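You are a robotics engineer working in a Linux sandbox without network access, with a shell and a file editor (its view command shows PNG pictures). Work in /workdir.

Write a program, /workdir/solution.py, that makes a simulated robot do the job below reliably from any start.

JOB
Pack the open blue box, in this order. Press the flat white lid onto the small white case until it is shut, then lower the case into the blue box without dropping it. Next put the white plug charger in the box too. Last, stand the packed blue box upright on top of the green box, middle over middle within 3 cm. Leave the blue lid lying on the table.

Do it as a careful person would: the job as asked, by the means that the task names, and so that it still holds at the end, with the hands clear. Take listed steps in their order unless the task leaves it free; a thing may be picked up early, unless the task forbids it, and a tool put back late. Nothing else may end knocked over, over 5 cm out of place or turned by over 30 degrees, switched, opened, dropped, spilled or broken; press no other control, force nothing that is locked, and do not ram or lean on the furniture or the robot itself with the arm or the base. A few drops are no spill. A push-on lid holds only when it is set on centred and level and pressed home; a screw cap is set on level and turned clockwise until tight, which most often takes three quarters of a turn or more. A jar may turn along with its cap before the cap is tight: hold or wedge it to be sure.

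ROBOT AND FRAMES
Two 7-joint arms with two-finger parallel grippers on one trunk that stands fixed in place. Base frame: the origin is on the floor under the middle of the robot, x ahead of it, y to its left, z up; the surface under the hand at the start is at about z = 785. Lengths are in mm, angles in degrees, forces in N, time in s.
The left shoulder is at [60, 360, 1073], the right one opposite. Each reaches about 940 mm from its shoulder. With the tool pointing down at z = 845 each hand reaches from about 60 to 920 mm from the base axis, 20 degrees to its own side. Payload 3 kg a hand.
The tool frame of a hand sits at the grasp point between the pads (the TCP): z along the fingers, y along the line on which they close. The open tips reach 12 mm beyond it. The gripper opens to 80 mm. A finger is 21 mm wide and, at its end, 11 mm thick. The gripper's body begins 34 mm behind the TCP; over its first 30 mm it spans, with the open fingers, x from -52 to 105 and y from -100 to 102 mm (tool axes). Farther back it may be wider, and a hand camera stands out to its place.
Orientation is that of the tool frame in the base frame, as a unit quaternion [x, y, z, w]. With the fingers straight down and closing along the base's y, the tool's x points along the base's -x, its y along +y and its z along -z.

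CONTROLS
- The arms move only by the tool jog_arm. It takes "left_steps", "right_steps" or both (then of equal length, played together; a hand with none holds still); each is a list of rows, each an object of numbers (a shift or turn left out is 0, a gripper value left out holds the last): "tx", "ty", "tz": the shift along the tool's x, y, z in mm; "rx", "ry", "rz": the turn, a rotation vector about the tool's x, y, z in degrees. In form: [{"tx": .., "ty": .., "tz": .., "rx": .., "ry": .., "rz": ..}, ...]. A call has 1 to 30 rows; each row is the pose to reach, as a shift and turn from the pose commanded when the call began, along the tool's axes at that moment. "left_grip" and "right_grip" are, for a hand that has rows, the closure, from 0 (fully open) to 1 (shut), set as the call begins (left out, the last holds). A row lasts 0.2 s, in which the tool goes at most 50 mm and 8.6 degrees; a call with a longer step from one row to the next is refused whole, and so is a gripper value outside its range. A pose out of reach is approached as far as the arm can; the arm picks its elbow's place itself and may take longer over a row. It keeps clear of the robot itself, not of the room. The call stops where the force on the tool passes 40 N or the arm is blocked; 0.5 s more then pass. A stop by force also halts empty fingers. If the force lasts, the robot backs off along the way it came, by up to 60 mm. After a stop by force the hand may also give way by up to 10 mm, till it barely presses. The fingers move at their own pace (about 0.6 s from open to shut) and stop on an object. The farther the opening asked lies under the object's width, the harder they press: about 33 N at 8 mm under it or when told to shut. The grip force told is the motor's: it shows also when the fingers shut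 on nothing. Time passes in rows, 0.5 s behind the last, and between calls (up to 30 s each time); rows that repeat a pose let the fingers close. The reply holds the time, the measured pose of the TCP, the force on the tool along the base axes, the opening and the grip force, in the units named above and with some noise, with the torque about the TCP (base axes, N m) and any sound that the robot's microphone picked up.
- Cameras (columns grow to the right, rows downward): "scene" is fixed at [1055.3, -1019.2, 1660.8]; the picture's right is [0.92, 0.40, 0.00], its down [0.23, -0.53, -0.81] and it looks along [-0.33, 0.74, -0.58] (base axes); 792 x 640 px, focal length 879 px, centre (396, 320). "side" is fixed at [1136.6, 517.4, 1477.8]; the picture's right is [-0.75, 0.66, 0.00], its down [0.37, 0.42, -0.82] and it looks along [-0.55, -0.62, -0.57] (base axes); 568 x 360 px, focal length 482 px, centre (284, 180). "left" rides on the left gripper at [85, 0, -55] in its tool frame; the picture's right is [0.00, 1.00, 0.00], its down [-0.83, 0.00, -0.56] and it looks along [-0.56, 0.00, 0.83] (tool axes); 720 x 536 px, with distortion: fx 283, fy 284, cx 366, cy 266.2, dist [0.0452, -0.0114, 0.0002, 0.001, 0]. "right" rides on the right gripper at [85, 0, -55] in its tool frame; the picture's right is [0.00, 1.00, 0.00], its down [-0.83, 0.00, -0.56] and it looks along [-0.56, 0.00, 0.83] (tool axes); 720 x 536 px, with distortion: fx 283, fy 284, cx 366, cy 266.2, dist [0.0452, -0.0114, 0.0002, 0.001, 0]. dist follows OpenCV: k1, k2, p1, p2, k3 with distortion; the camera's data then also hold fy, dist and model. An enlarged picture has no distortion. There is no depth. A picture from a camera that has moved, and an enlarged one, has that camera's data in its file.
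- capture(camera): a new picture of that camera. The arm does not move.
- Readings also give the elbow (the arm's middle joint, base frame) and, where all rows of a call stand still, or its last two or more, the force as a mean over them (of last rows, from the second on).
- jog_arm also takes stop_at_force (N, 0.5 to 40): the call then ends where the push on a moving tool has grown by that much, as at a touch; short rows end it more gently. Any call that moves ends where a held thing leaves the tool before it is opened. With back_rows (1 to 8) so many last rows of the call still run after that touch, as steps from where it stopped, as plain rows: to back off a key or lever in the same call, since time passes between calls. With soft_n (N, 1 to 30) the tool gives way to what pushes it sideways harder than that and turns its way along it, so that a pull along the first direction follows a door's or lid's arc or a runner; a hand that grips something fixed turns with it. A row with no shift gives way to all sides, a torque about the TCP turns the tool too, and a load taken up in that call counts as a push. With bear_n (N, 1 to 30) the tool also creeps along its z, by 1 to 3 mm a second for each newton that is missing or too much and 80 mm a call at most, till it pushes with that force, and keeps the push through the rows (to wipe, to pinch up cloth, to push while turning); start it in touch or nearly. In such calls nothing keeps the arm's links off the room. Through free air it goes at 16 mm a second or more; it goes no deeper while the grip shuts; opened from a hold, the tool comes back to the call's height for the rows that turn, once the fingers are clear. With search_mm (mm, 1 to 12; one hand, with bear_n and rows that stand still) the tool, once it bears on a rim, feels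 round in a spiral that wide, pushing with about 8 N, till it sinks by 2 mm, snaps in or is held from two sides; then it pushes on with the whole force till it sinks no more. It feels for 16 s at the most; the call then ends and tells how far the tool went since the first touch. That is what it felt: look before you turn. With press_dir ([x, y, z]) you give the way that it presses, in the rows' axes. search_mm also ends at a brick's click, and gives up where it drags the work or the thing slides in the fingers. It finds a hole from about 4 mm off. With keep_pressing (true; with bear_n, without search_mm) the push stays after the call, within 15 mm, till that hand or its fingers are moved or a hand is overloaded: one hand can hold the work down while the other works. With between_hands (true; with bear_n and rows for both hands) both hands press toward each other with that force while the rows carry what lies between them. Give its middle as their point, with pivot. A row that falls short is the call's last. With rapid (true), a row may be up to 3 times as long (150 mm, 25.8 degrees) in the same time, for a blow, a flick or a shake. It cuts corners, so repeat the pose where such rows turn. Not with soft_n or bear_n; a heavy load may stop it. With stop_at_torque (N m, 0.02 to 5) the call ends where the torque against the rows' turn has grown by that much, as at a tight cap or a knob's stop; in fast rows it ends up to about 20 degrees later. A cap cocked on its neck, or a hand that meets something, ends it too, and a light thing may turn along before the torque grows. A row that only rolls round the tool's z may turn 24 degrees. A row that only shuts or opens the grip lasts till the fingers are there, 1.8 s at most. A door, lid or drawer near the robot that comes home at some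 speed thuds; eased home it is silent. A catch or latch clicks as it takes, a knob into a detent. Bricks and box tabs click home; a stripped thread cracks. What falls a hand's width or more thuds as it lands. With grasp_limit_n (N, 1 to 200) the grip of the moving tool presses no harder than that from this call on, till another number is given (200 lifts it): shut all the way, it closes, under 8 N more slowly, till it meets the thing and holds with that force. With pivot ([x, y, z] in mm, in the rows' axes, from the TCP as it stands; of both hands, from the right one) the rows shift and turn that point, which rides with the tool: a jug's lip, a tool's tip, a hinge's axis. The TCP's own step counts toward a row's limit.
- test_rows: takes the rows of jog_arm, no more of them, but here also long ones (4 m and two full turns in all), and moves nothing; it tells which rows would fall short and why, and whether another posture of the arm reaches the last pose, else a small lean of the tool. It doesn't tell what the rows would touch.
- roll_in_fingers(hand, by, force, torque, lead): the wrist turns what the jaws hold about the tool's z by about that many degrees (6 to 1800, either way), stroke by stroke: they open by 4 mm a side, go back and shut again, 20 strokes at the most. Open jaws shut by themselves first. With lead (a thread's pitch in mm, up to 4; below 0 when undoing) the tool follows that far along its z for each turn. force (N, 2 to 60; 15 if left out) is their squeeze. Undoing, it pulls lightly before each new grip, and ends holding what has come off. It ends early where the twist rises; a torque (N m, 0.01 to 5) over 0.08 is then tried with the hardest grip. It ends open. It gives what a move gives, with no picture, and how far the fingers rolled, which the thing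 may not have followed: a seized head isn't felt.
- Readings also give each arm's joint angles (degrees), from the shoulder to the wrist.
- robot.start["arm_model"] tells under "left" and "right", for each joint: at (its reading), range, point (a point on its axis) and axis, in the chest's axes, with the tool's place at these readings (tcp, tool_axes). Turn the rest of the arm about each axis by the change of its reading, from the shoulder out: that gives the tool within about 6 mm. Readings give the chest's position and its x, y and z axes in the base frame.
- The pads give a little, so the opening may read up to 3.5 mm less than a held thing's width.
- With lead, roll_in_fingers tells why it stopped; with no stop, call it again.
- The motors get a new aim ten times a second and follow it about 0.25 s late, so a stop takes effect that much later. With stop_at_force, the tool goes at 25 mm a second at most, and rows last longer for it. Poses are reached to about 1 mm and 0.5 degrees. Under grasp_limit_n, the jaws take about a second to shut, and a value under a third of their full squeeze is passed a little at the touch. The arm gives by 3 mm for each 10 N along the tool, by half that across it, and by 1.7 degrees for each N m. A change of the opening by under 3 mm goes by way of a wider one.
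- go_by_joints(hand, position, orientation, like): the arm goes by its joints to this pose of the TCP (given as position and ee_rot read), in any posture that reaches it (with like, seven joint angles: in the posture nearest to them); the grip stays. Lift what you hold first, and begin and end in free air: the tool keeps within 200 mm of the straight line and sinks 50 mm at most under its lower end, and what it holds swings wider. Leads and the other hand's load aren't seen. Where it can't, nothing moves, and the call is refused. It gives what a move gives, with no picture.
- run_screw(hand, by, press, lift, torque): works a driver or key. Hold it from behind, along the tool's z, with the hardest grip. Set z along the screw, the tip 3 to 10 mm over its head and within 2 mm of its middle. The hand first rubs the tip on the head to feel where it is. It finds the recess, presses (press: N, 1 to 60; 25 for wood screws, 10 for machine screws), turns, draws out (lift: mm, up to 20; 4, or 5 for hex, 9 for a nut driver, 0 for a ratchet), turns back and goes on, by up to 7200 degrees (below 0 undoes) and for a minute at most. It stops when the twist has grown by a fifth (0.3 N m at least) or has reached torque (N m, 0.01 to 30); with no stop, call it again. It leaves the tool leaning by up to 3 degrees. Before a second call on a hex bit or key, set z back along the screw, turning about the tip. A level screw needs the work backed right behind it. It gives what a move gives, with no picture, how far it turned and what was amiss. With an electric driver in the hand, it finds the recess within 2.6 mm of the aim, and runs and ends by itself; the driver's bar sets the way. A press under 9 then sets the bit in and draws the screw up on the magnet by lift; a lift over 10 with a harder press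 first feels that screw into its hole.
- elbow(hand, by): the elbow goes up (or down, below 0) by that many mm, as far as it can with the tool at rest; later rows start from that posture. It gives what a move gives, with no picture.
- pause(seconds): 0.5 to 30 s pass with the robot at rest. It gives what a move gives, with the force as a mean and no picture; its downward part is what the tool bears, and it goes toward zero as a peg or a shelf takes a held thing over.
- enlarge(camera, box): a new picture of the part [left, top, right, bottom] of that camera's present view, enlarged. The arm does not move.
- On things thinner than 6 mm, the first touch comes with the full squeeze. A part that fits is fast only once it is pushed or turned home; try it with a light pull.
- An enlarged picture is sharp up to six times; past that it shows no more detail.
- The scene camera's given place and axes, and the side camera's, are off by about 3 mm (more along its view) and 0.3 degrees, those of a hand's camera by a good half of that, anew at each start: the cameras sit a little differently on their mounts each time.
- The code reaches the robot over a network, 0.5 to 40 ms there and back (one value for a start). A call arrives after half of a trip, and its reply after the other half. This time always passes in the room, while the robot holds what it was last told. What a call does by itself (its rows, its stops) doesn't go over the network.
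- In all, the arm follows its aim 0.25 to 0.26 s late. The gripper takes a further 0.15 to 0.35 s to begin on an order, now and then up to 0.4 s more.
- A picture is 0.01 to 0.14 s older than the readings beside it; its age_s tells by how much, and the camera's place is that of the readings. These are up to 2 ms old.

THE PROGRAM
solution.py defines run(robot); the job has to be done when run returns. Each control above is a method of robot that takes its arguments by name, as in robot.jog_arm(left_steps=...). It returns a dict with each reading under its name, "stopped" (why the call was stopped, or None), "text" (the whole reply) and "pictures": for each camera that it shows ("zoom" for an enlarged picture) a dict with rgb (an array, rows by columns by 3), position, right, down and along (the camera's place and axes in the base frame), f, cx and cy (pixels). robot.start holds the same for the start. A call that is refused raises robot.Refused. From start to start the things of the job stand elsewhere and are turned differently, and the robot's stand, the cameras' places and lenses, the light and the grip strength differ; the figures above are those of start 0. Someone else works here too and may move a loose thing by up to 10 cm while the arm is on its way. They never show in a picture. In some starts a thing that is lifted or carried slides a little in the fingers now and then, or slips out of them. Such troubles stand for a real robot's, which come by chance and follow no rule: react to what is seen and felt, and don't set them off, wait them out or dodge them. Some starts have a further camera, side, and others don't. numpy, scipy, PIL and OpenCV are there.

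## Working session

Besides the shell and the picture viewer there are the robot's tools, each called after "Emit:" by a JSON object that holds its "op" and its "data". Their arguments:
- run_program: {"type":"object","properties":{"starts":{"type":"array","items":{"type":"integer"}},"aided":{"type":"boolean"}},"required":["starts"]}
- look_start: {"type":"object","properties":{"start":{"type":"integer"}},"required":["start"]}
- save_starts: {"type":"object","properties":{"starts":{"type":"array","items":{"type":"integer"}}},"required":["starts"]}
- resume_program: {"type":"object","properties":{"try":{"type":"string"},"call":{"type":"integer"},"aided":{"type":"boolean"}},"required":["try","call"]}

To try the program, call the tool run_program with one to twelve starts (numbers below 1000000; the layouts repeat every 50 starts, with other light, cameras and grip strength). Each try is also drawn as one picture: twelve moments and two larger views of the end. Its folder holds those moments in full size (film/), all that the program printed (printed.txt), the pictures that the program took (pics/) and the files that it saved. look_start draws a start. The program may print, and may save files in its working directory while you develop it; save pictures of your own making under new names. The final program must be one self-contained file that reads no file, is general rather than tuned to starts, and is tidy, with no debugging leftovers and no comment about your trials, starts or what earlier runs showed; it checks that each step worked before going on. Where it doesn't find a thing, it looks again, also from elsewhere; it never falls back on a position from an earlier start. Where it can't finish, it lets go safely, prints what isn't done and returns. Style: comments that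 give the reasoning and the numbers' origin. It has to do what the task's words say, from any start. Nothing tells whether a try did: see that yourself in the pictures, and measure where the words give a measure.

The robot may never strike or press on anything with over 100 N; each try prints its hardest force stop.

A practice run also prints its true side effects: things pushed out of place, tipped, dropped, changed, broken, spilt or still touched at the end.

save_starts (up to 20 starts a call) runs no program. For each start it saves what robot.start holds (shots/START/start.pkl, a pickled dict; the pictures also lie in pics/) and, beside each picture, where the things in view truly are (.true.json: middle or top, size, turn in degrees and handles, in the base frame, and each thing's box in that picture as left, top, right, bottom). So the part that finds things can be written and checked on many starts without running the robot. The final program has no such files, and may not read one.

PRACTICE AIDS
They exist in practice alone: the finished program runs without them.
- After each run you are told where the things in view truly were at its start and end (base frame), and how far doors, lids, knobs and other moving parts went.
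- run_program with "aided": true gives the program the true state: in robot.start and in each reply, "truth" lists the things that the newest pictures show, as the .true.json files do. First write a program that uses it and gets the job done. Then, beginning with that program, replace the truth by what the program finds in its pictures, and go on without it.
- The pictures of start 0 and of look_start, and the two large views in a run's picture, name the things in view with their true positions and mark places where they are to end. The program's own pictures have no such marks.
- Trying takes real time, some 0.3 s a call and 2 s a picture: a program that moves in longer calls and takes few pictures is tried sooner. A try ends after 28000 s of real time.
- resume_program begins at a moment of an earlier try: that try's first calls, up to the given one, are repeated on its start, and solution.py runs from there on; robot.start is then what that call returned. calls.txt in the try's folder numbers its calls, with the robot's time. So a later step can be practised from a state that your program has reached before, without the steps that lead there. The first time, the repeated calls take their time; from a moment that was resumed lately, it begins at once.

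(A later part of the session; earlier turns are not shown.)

```bash
cd /workdir && wc -l src/*.py && cat src/a_geom.py src/b_arm.py
```

```text
  123 src/a_geom.py
  186 src/b_arm.py
  289 src/c_view.py
   68 src/d_find.py
  270 src/e_plan.py
  129 src/f_look.py
  310 src/g_job.py
   78 src/z_dev.py
 1453 total
"""Pack the blue box: shut the case, put it and the charger in, stand the box on the green one.

Things are found by fitting their known shapes to the colours in the pictures: roughly from all
cameras, then exactly from the hand that is about to work on them.  Every move is chosen from a
list of grasps and set-down poses that is checked for reach and for room round the hand.
Lengths are in mm, angles in degrees, forces in N.  A pose is a 4 x 4 matrix in the base frame.
"""
import copy
import functools
import itertools
from collections import namedtuple

import cv2
import numpy as np
from scipy.ndimage import gaussian_filter1d, map_coordinates
from scipy.spatial.transform import Rotation

TABLE = 785.0                                  # height of the table top (task sheet)


class Setback(Exception):
    """A step did not work out.  The job then looks again and goes on from what it sees."""


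# ---------------------------------------------------------------------------- poses

def frame(position=(0, 0, 0), yaw=0.0, pitch=0.0, roll=0.0):
    """The pose at a position, turned about z, then about the new y, then about the new x."""
    (ca, cb, cc), (sa, sb, sc) = (f(np.radians([yaw, pitch, roll])) for f in (np.cos, np.sin))
    return np.array([[ca * cb, ca * sb * sc - sa * cc, ca * sb * cc + sa * sc, position[0]],
                     [sa * cb, sa * sb * sc + ca * cc, sa * sb * cc - ca * sc, position[1]],
                     [-sb, cb * sc, cb * cc, position[2]],
                     [0, 0, 0, 1.0]])


DOWN = np.diag([-1.0, 1.0, -1.0, 1.0])         # fingers down, closing along y; its own inverse
inv = np.linalg.inv


def apply(pose, points):
    return np.asarray(points, float) @ pose[:3, :3].T + pose[:3, 3]


def moved(pose, x=0.0, y=0.0, z=0.0, yaw=0.0):
    """The pose shifted along the base axes and turned about the upright through its origin."""
    new = frame(yaw=yaw) @ pose
    new[:3, 3] = pose[:3, 3] + (x, y, z)
    return new


def nudged(pose, change):
    """The pose shifted by the first three numbers and turned by the rotation vector after them."""
    new = moved(pose, *change[:3])
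    new[:3, :3] = Rotation.from_rotvec(change[3:], degrees=True).as_matrix() @ pose[:3, :3]
    return new


def turn_between(a, b):
    """The rotation vector, in base axes, that turns pose a into pose b."""
    return Rotation.from_matrix(b[:3, :3] @ a[:3, :3].T).as_rotvec(degrees=True)


def angle(a, b):
    return np.linalg.norm(turn_between(a, b))


def apart(a, b):
    """Level distance between two poses."""
    return np.linalg.norm(a[:2, 3] - b[:2, 3])


def wrap(degrees, period=360.0):
    return (degrees + period / 2) % period - period / 2


def heading(vector):
    return np.degrees(np.arctan2(vector[1], vector[0]))


# ---------------------------------------------------------------------------- the things

def ring(length, width, radius, z):
    """The corners of a level rounded rectangle, in order."""
    arc = np.linspace(0, np.pi / 2, 5 if radius else 1)
    return np.array([(sx * (length / 2 - radius) + radius * np.cos(a + k * np.pi / 2),
                      sy * (width / 2 - radius) + radius * np.sin(a + k * np.pi / 2), z)
                     for k, (sx, sy) in enumerate(((1, 1), (-1, 1), (-1, -1), (1, -1)))
                     for a in arc])


def stack(*rings):
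    return np.vstack([ring(*r) for r in rings])


def grid(*axes):
    return np.array(list(itertools.product(*axes)), float)


# Shapes as measured in close pictures: origin in the middle of the foot, x along the length.
LID = stack((54.2, 37.9, 10, 0), (55.8, 39.5, 10.7, 1), (55.8, 39.5, 10.7, 8.3), (53, 36.7, 9.3, 9.7))
CASE = stack((47.5, 33.3, 9.3, 0), (47, 32.8, 9.1, 3), (48.3, 34, 9.4, 71.2))
LID_SEAT, LID_HOME = 66.5, 65.0                # the lid's foot over the case's: set on, pressed home
CHARGER = stack((36.9, 30.1, 3, 0.1), (40.9, 34.1, 5, 1.4), (42.8, 36, 6, 4),
                (42.8, 36, 6, 20), (40.9, 34.1, 5, 22.6), (36.9, 30.1, 3, 23.9))
PINS = grid((30, 40), (-11, 11), (10, 14))     # the outer half of the charger's two pins
BOX_FOOT, BOX_SHOULDER = ring(152, 122, 0, 0), ring(152, 122, 0, 87)     # the blue outside
BOX_RIM = ring(145, 115, 0, 97)                # the brown liner stands out above it
BOX_FLOOR, BOX_WALL = 4.0, 6.0

# colour and outline (a convex hull): how it looks.  size: the room it takes, as the fingers
# feel it, about a middle that lies `ahead` along x.
Kind = namedtuple("Kind", "colour outline size ahead", defaults=[0.0])
KINDS = {
    "lid": Kind("white", LID, (58, 41, 9.5)),
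    "case": Kind("white", CASE, (48, 34, 71)),
    "shut case": Kind("white", np.vstack([CASE, LID + (0, 0, LID_HOME)]), (58, 41, 75)),
    "charger": Kind("white", CHARGER, (62, 36, 24), 9.0),
    "box": Kind("blue", np.vstack([BOX_FOOT, BOX_SHOULDER, BOX_RIM]), (152, 122, 97)),
    "green box": Kind("green", stack((163, 163, 0, 0), (163, 163, 0, 79)), (165, 165, 79)),
    "box lid": Kind("blue", stack((152, 122, 0, 0), (152, 122, 0, 26)), (152, 122, 26)),
    "button": Kind("red", stack((36, 36, 18, 92), (36, 36, 18, 99), (20, 20, 10, 105)), (44, 44, 105)),
    "button box": Kind("white", stack((110, 84, 5, 0), (110, 84, 5, 70)), (116, 90, 84)),
}


# ---------------------------------------------------------------------------- an arm

STRETCH = 716.0            # shoulder to wrist: 719 mm at full stretch by the arm model


@functools.cache
def hand_points(opening):
    """Points on those faces of a hand that may meet something, in the tool frame.

    The spans are the task sheet's.  The hand's belly was felt out against the rim of the box:
    it comes to 23.3 mm behind the TCP, and to 34 at its two ends.
    """
    belly = grid(np.linspace(-31, 31, 7), np.linspace(-102, 102, 27), [0])
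    belly[:, 2] = -np.interp(np.abs(belly[:, 1]), (60, 70, 85, 95), (23.3, 25, 32, 34))
    return np.vstack([belly, *finger_points(opening),
                      grid((-33, 33), np.linspace(-102, 102, 21), (-50, -75, -100)),      # its flanks
                      grid((-52, -42), (-25, -12, 0, 12, 25), (-42, -70)),      # the block on one side
                      grid(np.linspace(58, 106, 6), (-22, -11, 0, 11, 22), (-45, -70))])      # camera


def finger_points(opening):
    """Each finger: 21 mm wide, 11 thick at its tip and 24 where it meets the hand."""
    one = np.vstack([grid((-10.5, 0, 10.5), opening / 2 + np.array([0, 0.5, 1]) * thick, [z])
                     for z, thick in ((12, 11), (0, 13), (-12, 18), (-23, 24))])
    return one, one * (1, -1, 1)


class Arm:
    """Moves one arm through poses of the base frame, and keeps its newest readings."""

    def __init__(self, robot, hand):
        self.robot, self.hand = robot, hand
        self.side = 1 if hand == "left" else -1
        self.shoulder = np.array([60, 360 * self.side, 1073.0])               # task sheet
        self.note(robot.start)
        self.aim = self.pose                   # rows count from the pose commanded, not reached
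        self.load, self.grasp = None, None     # the name of what it holds, and how
        self.failed = []                       # poses that it could not get down to
        # At rest the hand is high and out to its side, its camera turned to the table's middle.
        self.rest = frame((380, 480 * self.side, 1120), -35 * self.side) @ DOWN

    def note(self, reply):
        self.pose = frame(reply[self.hand + "_position"])
        self.pose[:3, :3] = Rotation.from_quat(reply[self.hand + "_ee_rot"]).as_matrix()
        self.opening = reply[self.hand + "_opening"]
        self.elbow = np.array(reply[self.hand + "_elbow"])
        self.heard = str(reply.get("heard", ""))

    def wrist(self, tool):
        """The wrist's centre, and the last joint's turn off its middle, for one or many tool poses.

        By the arm model the wrist lies 207 mm behind the TCP and 88 mm to the shoulder's side of
        the tool's axis, and the last joint has its middle 45 degrees round from the arm's plane.
        """
        x, y, z, tcp = np.moveaxis(tool[..., :3, :], -1, 0)
        flange = tcp - 207 * z
        a, b = (((self.shoulder - flange) * axis).sum(axis=-1, keepdims=True) for axis in (x, y))
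        return (flange + 88 * (a * x + b * y) / np.hypot(a, b),
                wrap(heading((a, b))[..., 0] + 45 * self.side))

    def slack(self, tool):
        """What is left of the arm's reach, in mm or degrees, whichever is less.

        By the arm model the folded arm brings the wrist to about 200 mm from the shoulder, the
        last joint turns 164 degrees either way, and the wrist bends back by 33.  Some of each is
        kept back.  The arm's halves are 327 and 393 mm long; the forearm's axis is 12 degrees off.
        """
        centre, twist = self.wrist(tool)
        x, y, z = np.moveaxis(centre - self.shoulder, -1, 0)
        level, stretch = np.hypot(x, y), np.sqrt(x * x + y * y + z * z)
        fold = np.degrees(np.arccos(np.minimum((stretch ** 2 + 393 ** 2 - 327 ** 2) / (2 * 393 * stretch), 1)))
        hand = heading(((tool[..., 0, 2] * x + tool[..., 1, 2] * y) / level, -tool[..., 2, 2]))
        bend = hand - (heading((level, -z)) + fold + 12)      # both counted down from the level
        return np.min([STRETCH - stretch, stretch - 220, 155 - abs(twist), bend + 12], axis=0)

    def forearm(self, tool):
        """Points under the wrist and the end of the forearm, which come low when the hand leans.

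        They form a drum of 55 mm radius that stands out 130 mm toward the robot's middle and 85
        away from it.  The elbow's swing may tip its long end down by 1 in 6 more.
        """
        centre = self.wrist(tool)[0]
        ahead = (centre - self.shoulder) / np.linalg.norm(centre - self.shoulder)
        inward = self.side * np.cross(ahead, tool[:3, 2])
        points = grid(np.linspace(-110, 40, 6), np.linspace(-85, 130, 8), [-55])
        points[:, 2] -= np.maximum(points[:, 1], 0) / 6
        return centre + points @ np.array([ahead, -inward / np.linalg.norm(inward), (0, 0, 1)])

    def drawn_in(self, tool):
        """The pose itself if it is in reach, else one that is so much nearer to the shoulder."""
        out = self.wrist(tool)[0] - self.shoulder
        return moved(tool, *(-out[:2] / np.hypot(*out[:2]) * max(np.linalg.norm(out) - STRETCH, 0)))

    def held(self):
        """The pose of the load."""
        return self.pose @ inv(self.grasp.tool)

    def path(self, start, end, step):
        """Poses on the line from start to end, turning the way that the last joint allows."""
        yaw = sum(sign * (heading(pose[:3, 3] - self.shoulder) + self.wrist(pose)[1])
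                  for sign, pose in ((1, end), (-1, start)))
        lean, shift = turn_between(start, moved(end, yaw=-yaw)), end[:3, 3] - start[:3, 3]
        count = int(max(np.linalg.norm(shift) / step, (abs(yaw) + np.linalg.norm(lean)) / 8)) + 1
        return [self.drawn_in(moved(nudged(start, np.append(shift, lean) * part), yaw=yaw * part))
                for part in np.arange(1, count + 1) / count]

    def rows(self, poses):
        steps = [inv(self.aim) @ pose for pose in poses]
        return {self.hand + "_steps": [
            dict(zip(("tx", "ty", "tz", "rx", "ry", "rz"),
                     np.append(step[:3, 3], turn_between(np.eye(4), step)).tolist())) for step in steps]}

    def follow(self, poses, **options):
        """One call of jog_arm through these poses; returns its reply."""
        reply = self.robot.jog_arm(**self.rows(poses), **options)
        self.note(reply)
        miss = np.append(self.pose[:3, 3] - poses[-1][:3, 3], turn_between(poses[-1], self.pose))
        if reply["stopped"] or np.linalg.norm(miss[:3]) > 6:   # the command then goes back to the hand
            self.aim = self.pose
        else:       # each pose is missed anew by half a mm: trust the command more than the reading
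            self.aim = nudged(poses[-1], 0.3 * np.clip(miss, -2, 2))
        if self.load and self.opening < 2.5:   # even the box's wall is twice as thick
            name, self.load = self.load, None
            raise Setback(f"the {name} slipped out of the fingers")
        return reply

    def go(self, tool, step=45):
        """Moves through free air, `step` mm to the row."""
        for _ in range(2):
            poses = self.path(self.aim, tool, step)
            for first in range(0, len(poses), 20):            # 20 rows stay under half a turn
                stopped = self.follow(poses[first:first + 20])["stopped"]
                if stopped:
                    raise Setback(f"the {self.hand} arm was stopped: {stopped}")
            if np.linalg.norm((self.pose - poses[-1])[:3, 3]) < 4 and angle(self.pose, tool) < 3:
                return
            self.aim = self.pose               # in free air the hand is where it is commanded
        raise Setback(f"the {self.hand} arm fell short")

    def lower(self, tool, beyond=0.0, force=3.0):
        """Comes down to a pose, and so far beyond it; ends at a touch, and tells if there was one.

        A stop comes 0.25 s late, so the rows are short where the touch is expected.
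        """
        poses = self.path(self.aim, moved(tool, z=7 if beyond else 0), 15)
        if beyond:
            poses += [moved(tool, z=z) for z in np.linspace(6, -beyond, 12)]
        stopped = self.follow(poses, stop_at_force=force)["stopped"]
        if "blocked" in stopped if stopped else self.pose[2, 3] > poses[-1][2, 3] + 4:
            self.give_up(tool, f"the {self.hand} arm was held up on its way down")
        return bool(stopped)

    def give_up(self, tool, why):
        """Backs away upward, and notes the pose so that the next plan prefers another."""
        self.failed.append(tool)
        self.go(moved(self.pose, z=30), 15)
        raise Setback(why)

    def open_to(self, width):
        """Sets the fingers; they take up to 1.4 s to begin and get there (task sheet)."""
        self.follow([self.aim] * 5, **{self.hand + "_grip": float(np.clip(1 - width / 80, 0, 1))})

    def press(self, force):
        """Pushes straight down till that force; the arm itself gives 3 mm for each 10 N."""
        start = self.aim
        self.follow(self.path(start, moved(start, z=-4 - 0.4 * force), 1.0), stop_at_force=force)
        heard = self.heard
        self.follow([moved(start, z=self.pose[2, 3] - start[2, 3])])          # and eases off
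        return heard + self.heard

    def drag(self, shift):
        """Moves sideways while it presses down with 6 N."""
        self.follow(self.path(self.aim, moved(self.aim, *shift), 5), bear_n=6, press_dir=list(-self.aim[2, :3]))

    def hiders(self, own_camera):
        """Convex clouds of points that cover this arm in a picture."""
        parts = [*finger_points(self.opening), grid((-52, 25), (-102, 102), (-34, -60))]
        if own_camera:
            return [apply(self.pose, part) for part in parts]
        parts.append(grid((-52, 106), (-102, 102), (-30, -130)))
        joints = [self.shoulder, self.elbow, self.wrist(self.pose)[0], apply(self.pose, (0, 0, -150))]
        ball = 55 * grid(*[(-1, 1)] * 3)
        return ([apply(self.pose, part) for part in parts]
                + [np.vstack([a + ball, b + ball]) for a, b in zip(joints, joints[1:])])
```

```bash
cd /workdir && cat src/g_job.py
```

```text
# ---------------------------------------------------------------------------- the job

STEPS = {"lid": "press the lid onto the case", "shut case": "lower the case into the blue box",
         "charger": "put the charger in the blue box", "box": "stand the blue box on the green box"}
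OVER = 25.0                # hand and load pass this far over things: a load may have slid down
CENTRED = 15.0             # half of what the job allows; the other half is for the cameras
PATIENCE = 12              # setbacks before the job is given up


class Job:
    def __init__(self, robot):
        self.robot, self.arms = robot, [Arm(robot, hand) for hand in ("left", "right")]
        self.eyes = Eyes(robot, self.arms)
        self.shut = False

    @property
    def things(self):
        return self.eyes.things

    def pending(self):
        """The things that have yet to go to their places, in the job's order."""
        box, green, packed = self.things.get("box"), self.things.get("green box"), contents(self.things)
        stacked = (box is not None and green is not None and box[2, 3] > TABLE + 40
                   and apart(box, green) < CENTRED)
        done = (self.shut, "shut case" in packed, "charger" in packed, stacked)
        return [name for name, is_done in zip(STEPS, done) if not is_done]

    def loose(self):
        """The job's things that are neither in the box nor in a hand."""
        names = ["green box", "box"] + (["shut case"] if self.shut else ["case", "lid"]) + ["charger"]
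        return [name for name in names if name not in contents(self.things) + [arm.load for arm in self.arms]]

    # ---- moving things

    def travel(self, arm, tool):
        """Up, across at the least height that clears everything on the way, and down to a pose."""
        things, level = without(self.things, arm.load), TABLE
        for pose in [arm.aim] + arm.path(arm.aim, tool, 25):
            points = np.vstack([apply(pose, hand_points(round(arm.opening))), arm.forearm(pose)])
            if arm.load:
                points = np.vstack([points, apply(pose @ inv(arm.grasp.tool), foot_points(arm.load))])
            # A load stays low.  An empty hand clears even the box, which someone may have moved.
            floor = np.full(len(points), TABLE + (15 if arm.load else 85))
            for name, other in things.items():
                floor = np.maximum(floor, top_of(name, other) * (outside(points, name, other) < 20))
            level = max(level, pose[2, 3] + (floor - points[:, 2]).max() + OVER)
        step = 25 if arm.load else 45
        if level > arm.aim[2, 3] + 1:
            arm.go(moved(arm.aim, z=level - arm.aim[2, 3]), step)
        arm.go(moved(tool, z=max(level - tool[2, 3], 0)), step)
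        if level > tool[2, 3] + 1 and arm.lower(tool):
            arm.give_up(tool, f"the {arm.hand} hand met something on its way down")

    def rest(self, arms):
        for arm in arms:
            if np.linalg.norm((arm.pose - arm.rest)[:3, 3]) > 20:
                self.travel(arm, arm.rest)

    def approach(self, move):
        """Looks at a thing from close by, and comes over it.  Returns the tool's pose for the
        grasp, or None if the move must be planned anew."""
        name, arm, grasp = move.name, move.arm, move.grasp
        self.rest(other for other in self.arms if other is not arm)
        planned = self.things[name] @ grasp.tool
        arm.open_to(grasp.opening)
        self.travel(arm, moved(planned, z=60))
        if not self.eyes.measure(name, arm):
            arm.give_up(planned, f"the {name} is not where it was")
        tool = min((self.things[name] @ frame(yaw=half) @ grasp.tool for half in (0, 180)),
                   key=lambda pose: angle(pose, planned))
        if (apart(tool, planned) > 20 or angle(tool, planned) > 20
                or burden(arm, tool, grasp.opening, self.things) == np.inf):
            return None
        arm.go(moved(tool, z=40))
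        return tool

    def take(self, move):
        """Grips a thing; False if the move must be planned anew."""
        name, arm, grasp, tool = move.name, move.arm, move.grasp, self.approach(move)
        if tool is None:
            return False
        if arm.lower(tool):
            if arm.pose[2, 3] > tool[2, 3] + 2:
                arm.give_up(tool, f"the fingers met something on their way to the {name}")
            arm.go(moved(tool, z=1))           # that was the table
        arm.open_to(0)
        if abs(arm.opening - grasp.width) > 3.5:              # the pads give by that much at most
            arm.open_to(grasp.opening)
            arm.give_up(tool, f"the fingers missed the {name}")
        pose = self.things[name]
        if name != "box":                      # the fingers have drawn it to their middle
            pose = moved(pose, *(tool[:2, 1] * (tool[:2, 1] @ (tool - pose)[:2, 3])))
        arm.load, arm.grasp = name, grasp._replace(tool=inv(pose) @ tool)
        return True

    def slide(self, move):
        """Draws a flat thing along under the fingertips, which hold it better than the table does."""
        name, arm = move.name, move.arm
        shift = (move.place - self.things[name] @ move.grasp.tool)[:3, 3]
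        tool = self.approach(move)
        if tool is not None:
            if not arm.lower(tool, beyond=8):
                arm.give_up(tool, f"the fingertips missed the {name}")
            arm.drag(shift)
            arm.go(moved(arm.aim, z=60))
            self.eyes.put(name, moved(self.things[name], *shift))
            if not self.eyes.measure(name, arm):
                arm.give_up(tool, f"the {name} did not follow the fingertips")

    def fetch(self, name):
        """Grips a thing so that it can go to its place, and returns the arm that holds it.

        Where reach or room do not allow that, one of the job's own things is shifted first.
        """
        for _ in range(10):
            direct = job_move(name, self.things, self.arms)
            move = direct or helping_move(name, self.things, self.arms, list(self.eyes.views.values()))
            if move is None:
                move = sliding_move(name, self.things, self.arms)
                if move is None:
                    break
                self.slide(move)
            elif self.take(move):
                if direct:
                    return move.arm
                self.set_down(move.arm, move.place)
        raise Setback(f"no way was found to move the {name}")

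    def place(self, arm):
        """The tool's pose that brings the load where the job wants it, by all that is known now."""
        options = places(arm.load, self.things, arm.grasp)
        tool = best_place(arm.load, arm, arm.grasp, arm.pose, options, self.things)[1]
        if tool is None:
            raise Setback(f"the {arm.load} cannot go to its place as it is held")
        return tool

    def let_go(self, arm, level):
        """Opens and withdraws, and notes that the load now stands on this level."""
        name, pose, arm.load = arm.load, arm.held(), None
        self.eyes.put(name, frame((pose[0, 3], pose[1, 3], level), heading(pose[:, 0])))
        arm.open_to(arm.opening + RELEASE)
        arm.go(moved(arm.aim, z=60))

    def set_down(self, arm, tool):
        """Stands the load on the table, and lets go only once the table bears it."""
        name = arm.load
        self.travel(arm, moved(tool, z=OVER))
        if not arm.lower(tool, beyond=8):
            arm.lower(moved(arm.aim, z=TABLE + 12 - arm.aim[2, 3]))
        if arm.pose[2, 3] > tool[2, 3] + 15:
            arm.give_up(tool, f"the {name} did not come down on the table")
        self.let_go(arm, TABLE)
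        self.eyes.measure(name, arm)

    def put_down(self, arm):
        """Stands the load on a free spot, or else where it came from."""
        name, views = arm.load, self.eyes.capture(list(self.eyes.views))
        self.eyes.survey(self.loose())
        options = [(cost, frame((x, y, TABLE), yaw) @ arm.grasp.tool)
                   for cost, x, y in free_spots(name, self.things, self.arms, views) for yaw in range(0, 360, 30)]
        tool = best_place(name, arm, arm.grasp, arm.pose, options, self.things)[1]
        self.set_down(arm, self.things[name] @ arm.grasp.tool if tool is None else tool)

    def look_into_box(self, name, arms):
        """Brings a hand's camera over the box; gives the thing's pose in there, or None."""
        box = self.things["box"]
        # 45 mm past the middle and 95 over the rim, the camera has the whole floor in its view.
        ways = [(arm, box @ frame((0, 0, 192), yaw, lean) @ DOWN @ frame((-45, 0, 0)))
                for arm in arms for yaw in (0, 90, 180, 270) for lean in (0, 15, -15)]
        arm, tool = min(ways, key=lambda way: angle(way[0].pose, way[1]) + 10 * max(0, -way[0].slack(way[1])))
        self.rest(other for other in self.arms if other is not arm)
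        self.travel(arm, tool)
        self.eyes.measure("box", arm)
        return self.eyes.in_box(name, arm)

    # ---- the steps

    def shut_case(self):
        """The lid goes over the rim only within 1.5 mm, so lid and case are measured from one
        place by one camera, whose errors then cancel.  On the rim it stays 4.5 mm too high."""
        arm = self.fetch("lid")
        for offset in (0, 0, 1, -1, 1.5, -1.5):               # along the camera's view, which is least sure
            tool = self.place(arm)
            back = -tool[:2, 0] / np.hypot(*tool[:2, 0])
            self.travel(arm, moved(tool, *(15 * back), 55))   # from here the lid hides little of the case
            if not self.eyes.measure("case", arm):
                raise Setback("the case is not where it was")
            if not self.eyes.check_hold(arm, "lid"):
                raise Setback("the lid does not show in the hand")
            tool = moved(self.place(arm), *(offset * back))
            arm.go(moved(tool, z=12))
            arm.lower(tool, beyond=4, force=2)
            if arm.pose[2, 3] < tool[2, 3] + 2.3 and self.press_home(arm):
                self.shut = True
                arm.load, arm.grasp = "shut case", arm.grasp._replace(tool=frame((0, 0, LID_HOME)) @ arm.grasp.tool)
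                self.eyes.things = without(self.things, "lid", "case")
                return self.let_go(arm, TABLE)
        raise Setback("the lid does not go onto the case")

    def press_home(self, arm):
        """Presses the lid till it snaps, at 10 to 15 N; if no snap is heard, tries it with a pull."""
        if "snap" in arm.heard or any("snap" in arm.press(force) for force in (15, 25, 35)):
            return True
        seat, grasp = arm.aim, arm.grasp
        arm.go(moved(seat, z=15))
        arm.grasp = grasp._replace(tool=frame((0, 0, LID_HOME)) @ grasp.tool)
        fast = self.eyes.check_hold(arm, "shut case")
        arm.grasp = grasp
        return fast and arm.lower(seat, beyond=4)

    def pack(self, name):
        """Lowers the case till it stands.  The hand is wider than the box, so the charger can
        only be let go with the hand just over the rim."""
        arm = self.fetch(name)
        tool, box = self.place(arm), self.things["box"]
        # The fingers aim at a point 25 mm inside the box, with the load 30 mm over the rim.
        back = (25 + 30 + arm.grasp.tool[2, 3]) * tool[:3, 2] / tool[2, 2]
        self.travel(arm, moved(tool, *(apply(box, (0, 0, KINDS["box"].size[2] - 25)) + back - tool[:3, 3])))
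        if not self.eyes.check_hold(arm, name):
            raise Setback(f"the {name} does not show in the hand")
        if not self.eyes.measure("box", arm):
            raise Setback("the box is not where it was")
        for other in contents(self.things):
            self.eyes.measure(other, arm)
        tool = self.place(arm)
        arm.go(moved(tool, z=arm.aim[2, 3] - tool[2, 3]), 25)
        touched = arm.lower(tool, beyond=6 if name == "shut case" else 0)
        if arm.pose[2, 3] > tool[2, 3] + 8 or (name == "shut case" and not touched):
            arm.give_up(tool, f"the {name} did not come down in the box")
        taken_from = self.things[name]
        self.let_go(arm, box[2, 3] + BOX_FLOOR)
        if self.look_into_box(name, [arm]) is None:
            self.eyes.put(name, taken_from)
            raise Setback(f"the {name} does not show in the box")

    def stack(self):
        """Both boxes are measured by the same cameras, before and after the blue one is set down."""
        arm = self.fetch("box")
        self.travel(arm, moved(self.place(arm), z=OVER))
        box = self.both_boxes(arm.held(), [camera for camera in self.eyes.views if camera != arm.hand])
        arm.grasp = arm.grasp._replace(tool=inv(box) @ arm.pose)
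        tool = self.place(arm)
        self.travel(arm, moved(tool, z=OVER))
        if not arm.lower(tool, beyond=8):
            raise Setback("the green box does not bear the blue one")
        self.let_go(arm, top_of("green box", self.things["green box"]))
        self.rest(self.arms)
        self.eyes.put("box", self.both_boxes(self.things["box"], list(self.eyes.views)))
        if "box" in self.pending():
            raise Setback("the blue box is off the green one's middle")

    def both_boxes(self, guess, cameras):
        """Measures the green box anew, and returns the pose of the blue one near a guess."""
        views = self.eyes.capture(cameras)
        green, box = fit("green box", self.things["green box"], views), fit("box", guess, views)
        for name, pose in (("green box", green), ("box", box)):
            if agreement(name, pose, views) < 0.15:
                raise Setback(f"the {name} is not where it should be")
        self.eyes.put("green box", green)
        return box

    # ---- going on after a setback

    def clear_hands(self):
        for arm in self.arms:
            if arm.load:
                arm.open_to(0)                 # a stop may have halted fingers that have lost it
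                self.put_down(arm)
        self.rest(self.arms)

    def take_stock(self):
        """Finds all loose things: from where the cameras are, in the box, and from other places."""
        missing = self.eyes.survey(self.loose())
        for name in ("shut case", "charger"):
            if name in missing and self.shut and "box" not in missing:
                pose = self.look_into_box(name, self.arms)
                if pose is not None:
                    self.eyes.put(name, pose)
                    missing.remove(name)
        for (x, y, yaw), arm in itertools.product(((720, 150, 0), (420, 150, 0), (650, 300, -100)), self.arms):
            if missing:
                self.rest(other for other in self.arms if other is not arm)
                self.travel(arm, frame((x, y * arm.side, 1080), yaw * arm.side) @ DOWN)
                self.eyes.capture(list(self.eyes.views))
                missing = self.eyes.survey(missing)
        self.eyes.find_bystanders()
        if missing:
            raise Setback("not found: " + ", ".join(missing))

    def run(self):
        for attempt in range(PATIENCE + 1):
            try:
                if attempt:
                    self.clear_hands()
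                    self.eyes.capture(list(self.eyes.views))
                if attempt < PATIENCE:
                    self.take_stock()
                    while self.pending():
                        name = self.pending()[0]
                        {"lid": self.shut_case, "box": self.stack}.get(name, lambda: self.pack(name))()
                break
            except (Setback, self.robot.Refused) as trouble:
                print("Setback:", trouble)
        print("Not done: " + "; ".join(STEPS[name] for name in self.pending()) if self.pending() else "Done.")


def run(robot):
    Job(robot).run()
```

```bash
cd /workdir && cat src/c_view.py src/d_find.py
```

```text
# ---------------------------------------------------------------------------- pictures

def ramp(value, low, high):
    return np.clip((value - low) / (high - low), 0, 1)


def hull(points):
    return points[cv2.convexHull(points.astype(np.float32), returnPoints=False)[:, 0]]


def area(corners):
    return cv2.contourArea(np.float32(corners))


class Camera:
    """Where a picture was taken from, as a pinhole."""

    def __init__(self, picture):
        self.eye = np.asarray(picture["position"], float)
        self.axes = np.array([picture["right"], picture["down"], picture["along"]], float)
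        self.f, self.centre = picture["f"], np.array([picture["cx"], picture["cy"]], float)
        self.size = np.array(picture["rgb"].shape[1::-1])

    def carried(self, motion):
        new = copy.copy(self)
        new.eye, new.axes = apply(motion, self.eye), self.axes @ motion[:3, :3].T
        return new

    def depth(self, points):
        return (np.asarray(points, float) - self.eye) @ self.axes[2]

    def project(self, points):
        local = (np.asarray(points, float) - self.eye) @ self.axes.T
        return self.centre + self.f * local[..., :2] / np.maximum(local[..., 2:], 1.0)

    def on_level(self, pixel, z):
        """Where the ray through a pixel meets the level z; None if it points upward."""
        ray = np.append((np.asarray(pixel) - self.centre) / self.f, 1) @ self.axes
        return self.eye + ray * (z - self.eye[2]) / ray[2] if ray[2] < -0.05 else None

    def box_round(self, points):
        """The part of the picture to enlarge so that these points show, if they are in it."""
        pixels = np.clip(self.project(points), 0, self.size)
        low, high = pixels.min(axis=0), pixels.max(axis=0)
        half = np.clip((high - low) / 2, self.size / 12, self.size // 2)    # sharp up to six times
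        middle = np.clip((low + high) / 2, half, self.size - half)
        return [int(v) for v in (*(middle - half), *(middle + half))]


class View(Camera):
    """A picture without distortion, with each pixel's colour told against the table's wood.

    Light and colour cast multiply all colours alike, so they drop out of the ratios to the wood.
    """

    def __init__(self, picture, wood=None, hiders=()):
        super().__init__(picture)
        rgb = np.ascontiguousarray(picture["rgb"])
        self.open = np.ones(rgb.shape[:2], np.uint8)      # 0 where the robot is in the way
        if picture.get("dist") is not None:
            ideal = np.array([[self.f, 0, self.centre[0]], [0, self.f, self.centre[1]], [0, 0, 1]])
            lens = ideal.copy()
            lens[1, 1] = picture.get("fy", self.f)
            rgb, self.open = (cv2.undistort(a, lens, np.asarray(picture["dist"], float), None, ideal)
                              for a in (rgb, self.open))
        for points in hiders:
            self.fill(self.open, points, 0)
        red, green, blue = cv2.split(np.log(cv2.GaussianBlur(np.float32(rgb), (0, 0), 0.7) + 6))
        tones = np.dstack([red - green, blue - (red + green) / 2, green])
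        self.wood = self.wood_tone(tones[::3, ::3], wood)
        self.redder, self.bluer, self.lighter = cv2.split(np.float32(tones - self.wood))
        self.maps, self.sums = {}, {}

    def wood_tone(self, tones, known):
        """The wood's colour: most of the work area, or what is close to the known wood."""
        if known is None:
            area = np.zeros_like(self.open)
            self.fill(area, grid(range(320, 901, 20), range(-400, 401, 20), [TABLE]), 1)
            return np.median(tones[(area & self.open)[::3, ::3] > 0], axis=0)
        like = (np.abs(tones - known) < (0.06, 0.09, 0.7)).all(axis=2) & (self.open[::3, ::3] > 0)
        return np.median(tones[like], axis=0) if like.mean() > 0.1 else known

    def fill(self, image, points, value):
        """Paints the convex hull of those points that lie in front of the camera."""
        points = np.asarray(points, float)
        points = points[self.depth(points) > 8]
        if len(points) > 2:
            corners = np.clip(hull(self.project(points)), -8000, 8000)
            cv2.fillConvexPoly(image, np.int32(np.round(corners * 8)), value, shift=3)

    def share(self, colour):
        """How surely (0 to 1) each pixel has this colour.

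        Against the wood, in logarithms of the ratios: white is 0.15 to 0.4 bluer and blue
        0.8 to 1; green is 0.6 less red, the card inside the box 0.13 redder, the button 1.3.
        The wood's own grain stays within 0.07.  The grey floor has the hue of white, but is
        0.9 darker than the wood, and white in shadow only 0.5.  Each ramp lies about halfway.
        Pale is white that may be darker still, at the bottom of the box.
        """
        if colour not in self.maps:
            a, b, light = self.redder, self.bluer, self.lighter
            self.maps[colour] = self.open * {
                "white": lambda: (ramp(b, 0.06, 0.18) * ramp(b, 0.62, 0.5) * ramp(abs(a), 0.3, 0.2)
                                  * ramp(light, -0.8, -0.55)),
                "pale": lambda: ramp(b, 0.06, 0.18) * ramp(b, 0.62, 0.5) * ramp(light, -1.4, -1.0),
                "blue": lambda: ramp(b, 0.5, 0.7) * ramp(abs(a), 0.45, 0.3),
                "green": lambda: ramp(a, -0.2, -0.4) * ramp(b, 0.45, 0.3),
                "brown": lambda: (ramp(a - 0.05 * light, 0.07, 0.13) * ramp(a, 0.45, 0.3)
                                  * ramp(b, 0.1, 0.02)),
                "box": lambda: np.maximum(self.share("blue"), self.share("brown")),
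                "red": lambda: ramp(a, 0.5, 0.8),
                "wood": lambda: ramp(b, 0.18, 0.06) * ramp(abs(a), 0.2, 0.12) * (1 - self.share("brown")),
                "any": lambda: np.ones_like(a),
            }[colour]().astype(np.float32)
        return self.maps[colour]

    def at(self, colour, points):
        """The share of a colour where these points show."""
        return map_coordinates(self.share(colour), self.project(points).T[::-1], order=0)

    def count(self, corners, **weights):
        """The weighted count of pixels of some colours in a convex polygon, by sums along rows."""
        key = tuple(weights.items())
        if key not in self.sums:
            image = sum(weight * self.share(colour) for colour, weight in key)
            self.sums[key] = np.pad(np.cumsum(image, axis=1), ((0, 0), (1, 0)))
        top, bottom = max(corners[:, 1].min(), 0), min(corners[:, 1].max(), self.size[1] - 1)
        if bottom <= top:
            return 0.0
        rows = top + np.arange(0.5, 30) * (bottom - top) / 30
        side = corners[np.arange(len(corners)) - 1] - corners
        part = (rows[:, None] - corners[:, 1]) / (side[:, 1] + 1e-9)
        columns, cut = corners[:, 0] + 0.5 + part * side[:, 0], (part >= 0) & (part <= 1)
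        ends = [np.where(cut, columns, 1e6).min(axis=1), np.where(cut, columns, -1e6).max(axis=1)]
        left, right = map_coordinates(self.sums[key], [[rows, rows], ends], order=1, mode="nearest")
        return float((right - left).sum()) * (bottom - top) / 30

    def blobs(self, colour):
        """The middle (pixel) and the pixel count of each patch of a colour."""
        _, _, stats, middles = cv2.connectedComponentsWithStats(np.uint8(self.share(colour) > 0.5))
        return list(zip(middles[1:], stats[1:, cv2.CC_STAT_AREA]))


# ---------------------------------------------------------------------------- fitting shapes

def patches(kind, pose, view):
    """What the camera should see of a thing: (colour, convex polygon in the picture, weight)."""
    if view.depth(pose[:3, 3]) < 20:
        return []
    if kind != "box":
        found = [(KINDS[kind].colour, apply(pose, KINDS[kind].outline), 1.0)]
    else:
        foot, shoulder = apply(pose, BOX_FOOT), apply(pose, BOX_SHOULDER)
        found = [("brown", apply(pose, BOX_RIM), 0.5)]        # less sure: it is close to the wood
        for i in range(4):
            middle = (foot[i] + foot[i - 1]) / 2
            if (view.eye - middle) @ (middle - pose[:3, 3]) > 0:      # this wall faces the camera
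                found.append(("blue", [foot[i], foot[i - 1], shoulder[i - 1], shoulder[i]], 1.0))
    return [(colour, hull(view.project(points)), weight) for colour, points, weight in found]


def evidence(kind, pose, views):
    """Pixels of the thing's colours that this pose covers, less those that speak against it.

    Bare wood speaks fully against it, another colour only a little: that may stand in front.
    """
    return sum(weight * view.count(corners, **{colour: 1.3}, wood=-0.7, any=-0.3)
               for view in views for colour, corners, weight in patches(kind, pose, view))


def climb(score, start, steps, halvings):
    """Pattern search for the greatest score."""
    best, steps = np.array(start, float), np.array(steps, float)
    top = score(best)
    for _ in range(halvings + 1):
        for _ in range(8):
            before = top
            for step in np.diag(steps):
                for sign in (1, -1):
                    value = score(best + sign * step)
                    if value > top:
                        top, best = value, best + sign * step
                        break
            if top == before:
                break
        steps /= 2
    return best, top


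def fit(kind, guess, views, any_yaw=False):
    """Slides and turns a thing on its support till it covers its colours best."""
    def score(v):
        return evidence(kind, moved(guess, v[0], v[1], 0, v[2]), views)

    steps = np.array([0.1 * KINDS[kind].size[0]] * 2 + [12.0])
    rough = max((climb(score, (0, 0, yaw), steps, 1) for yaw in range(0, 180 if any_yaw else 1, 45)),
                key=lambda result: result[1])[0]
    (x, y, yaw), _ = climb(score, rough, steps / 4, 2)
    return moved(guess, x, y, 0, yaw)


def match(kind, pose, view):
    """How well (0 to 1) a thing agrees with a picture, and how much of it (0 to 1) is in view.

    Wood inside its outline disagrees, and so does its colour in a band just outside.
    """
    parts = patches(kind, pose, view)
    if not parts:
        return 0.0, 0.0
    hit = sum(weight * view.count(corners, **{colour: 1}) for colour, corners, weight in parts)
    miss = sum(weight * view.count(corners, wood=1) for _, corners, weight in parts)
    whole = sum(weight * area(corners) for _, corners, weight in parts)
    outline, own = hull(np.vstack([corners for _, corners, _ in parts])), {KINDS[kind].colour: 1}
    middle = (outline.min(axis=0) + outline.max(axis=0)) / 2
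    spill = view.count(middle + 1.3 * (outline - middle), **own) - view.count(outline, **own)
    return hit / (hit + miss + spill + 1), min((hit + miss) / (whole + 1), 1.0)


def along_outline(kind, pose, view, count=120):
    """Points spread along a thing's outline in the picture (thing's frame), with their normals."""
    points = KINDS[kind].outline
    pixels = view.project(apply(pose, points))
    order = cv2.convexHull(np.float32(pixels), returnPoints=False)[:, 0]
    order = np.append(order, order[0])
    sides = np.diff(pixels[order], axis=0)
    lengths = np.linalg.norm(sides, axis=1)
    spans = lengths.copy()
    if kind == "shut case":                    # from the foot to the lid the hull runs through air
        spans[np.diff(order < len(CASE))] = 1e-6
    at = np.interp(np.arange(0.5, count) / count * spans.sum(), np.append(0, spans.cumsum()),
                   np.arange(len(order)))
    i, part = at.astype(int), (at % 1)[:, None]
    return (points[order[i]] * (1 - part) + points[order[i + 1]] * part,
            sides[i, ::-1] * (1, -1) / lengths[i, None])


def edge_offsets(view, colour, pixels, normals, reach):
    """How far (pixels) outward along each normal a thing ends; NaN where no edge shows.

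    Mostly its colour ends there.  Before something else of that colour only the brightness
    changes; that counts for less, as the shading on the thing itself does so too.
    """
    steps = np.arange(-reach, reach + 0.1, 0.5)
    lines = (pixels[:, None] + steps[:, None] * normals[:, None]).transpose(2, 0, 1)[::-1]
    own, light = (map_coordinates(image, lines, order=1) for image in (view.share(colour), view.lighter))
    fall, change = (gaussian_filter1d(line, 3, order=1, mode="nearest") for line in (-own, light))
    edge = np.maximum(fall, 0.06 * np.tanh(35 * np.abs(change)) * gaussian_filter1d(own, 3))
    best = (edge * (1 - 0.5 * (steps / reach) ** 2)).argmax(axis=1)
    good = (edge.max(axis=1) > 0.03) & map_coordinates(view.open, lines, order=0).all(axis=1)
    return np.where(good, steps[best], np.nan)


def refine(kind, guess, view, play):
    """Fits the outline of a white thing, or of the box, to its edges in a close picture.

    Each row of play is a shift and turn by which the guess may well be off.  Returns the pose,
    and the share of the outline in view that then lies within 0.7 units of an edge.  The unit
    is a mm, and 2.5 mm for the box, which is that much larger.
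    """
    colour, unit = ("box", 2.5) if kind == "box" else ("white", 1.0)
    scale, change = unit * view.f / view.depth(guess[:3, 3]), np.zeros(len(play))  # pixels to the unit
    for reach in (8, 8, 6, 4, 3, 2, 1.5, 1.5):
        pose = nudged(guess, change @ play)
        points, normals = along_outline(kind, pose, view)
        pixels = view.project(apply(pose, points))
        gaps = edge_offsets(view, colour, pixels, normals, max(reach * scale, 4)) / scale
        slopes = np.array([((view.project(apply(nudged(pose, way / 100), points)) - pixels)
                            * normals).sum(axis=1) for way in play]).T * 100 / scale
        slopes, found, step = slopes[np.isfinite(gaps)], gaps[np.isfinite(gaps)], 0 * change
        for _ in range(5):                    # least squares that care little for stray edges
            weighted = slopes.T / (1 + ((found - slopes @ step) / (0.2 * reach)) ** 2)
            step = np.linalg.solve(weighted @ slopes + np.eye(len(play)), weighted @ found - change)
        change += step
    in_view = map_coordinates(view.open, pixels.T[::-1], order=0).sum()
    return nudged(guess, change @ play), np.sum(np.abs(found) < 0.7) / max(in_view, len(gaps) / 2)


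def best_refined(kind, guesses, view, play):
    """Refines one guess after another till one lies on the edges all round: (pose, share)."""
    best = (None, -1.0)
    for guess in guesses:
        pose, share = refine(kind, guess, view, play)
        if share > best[1] + 0.05:             # the likelier guesses come first, and win a tie
            best = (pose, share)
        if best[1] > 0.88:
            break
    return best


# ---------------------------------------------------------------------------- finding things

# How far a guess may well be off, as shifts and turns.  A hand's camera is off by 2 mm itself.
ON_SUPPORT = np.diag([20, 20, 2, 0, 0, 20.0])[[0, 1, 2, 5]]
IN_HAND = np.diag([8, 4, 8, 1, 15, 1.0])       # tool axes: it can slide and turn between the pads
SURE = 0.7                 # share of edges: the right shape gets 0.85 or more, bare wood none


def over_the_table(point):
    return point is not None and 200 < point[0] < 1000 and abs(point[1]) < 700


def agreement(kind, pose, views):
    """Above 0 where the pictures speak for a thing at this pose; about 0.5 for each clear view."""
    return sum((good - 0.4) * shown for good, shown in (match(kind, pose, view) for view in views))


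def candidates(kind, views, level=TABLE):
    """Poses on a level at which this kind of thing may stand."""
    outline, found = KINDS[kind].outline, []
    for view in views:
        for pixel, pixels in view.blobs(KINDS[kind].colour):
            point = view.on_level(pixel, level + outline[:, 2].mean())
            if pixels < 40 or not over_the_table(point):
                continue
            pose = frame((point[0], point[1], level))
            # A patch may be half hidden, or run into a neighbour's.
            if (0.2 < pixels / area(hull(view.project(apply(pose, outline)))) < 4
                    and all(apart(pose, other) > 12 for other in found)):
                pose = fit(kind, pose, [view], any_yaw=True)
                if match(kind, pose, view)[0] > 0.55 and all(apart(pose, other) > 12 for other in found):
                    seeing = [v for v in views if match(kind, pose, v)[0] > 0.35]
                    found.append(fit(kind, pose, seeing, any_yaw=len(seeing) > 1))
    return found


def standing(kind, guess, view):
    """The exact pose of a thing that stands near a guess, and its share of edges."""
    def guesses():
        yield fit(kind, guess, [view])
        yield guess                            # the colours mislead where white lies on white
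        yield fit(kind, guess, [view], any_yaw=True)
        for way in (1, -1):                    # its sides alone don't tell where it ends
            yield fit(kind, guess @ frame((way * KINDS[kind].size[0] / 6, 0, 0)), [view])

    return best_refined(kind, guesses(), view, ON_SUPPORT)


def pins_forward(pose, view):
    """Turns the charger's pose so that x points to the end where the pins cover the wood.

    They cover a quarter of the room that they span.  An end behind the body has no say.
    """
    def covered(end):
        span = np.zeros_like(view.open)
        view.fill(span, apply(end, PINS), 1)
        view.fill(span, cover("charger", end), 0)
        return np.sum(span * view.open * (0.9 - view.share("wood")))

    return max(pose, moved(pose, yaw=180), key=covered)


def cover(kind, pose):
    """Points whose hull covers a thing in a picture, with a tenth to spare."""
    points = apply(pose, KINDS[kind].outline)
    return 1.1 * points - 0.1 * points.mean(axis=0)
```

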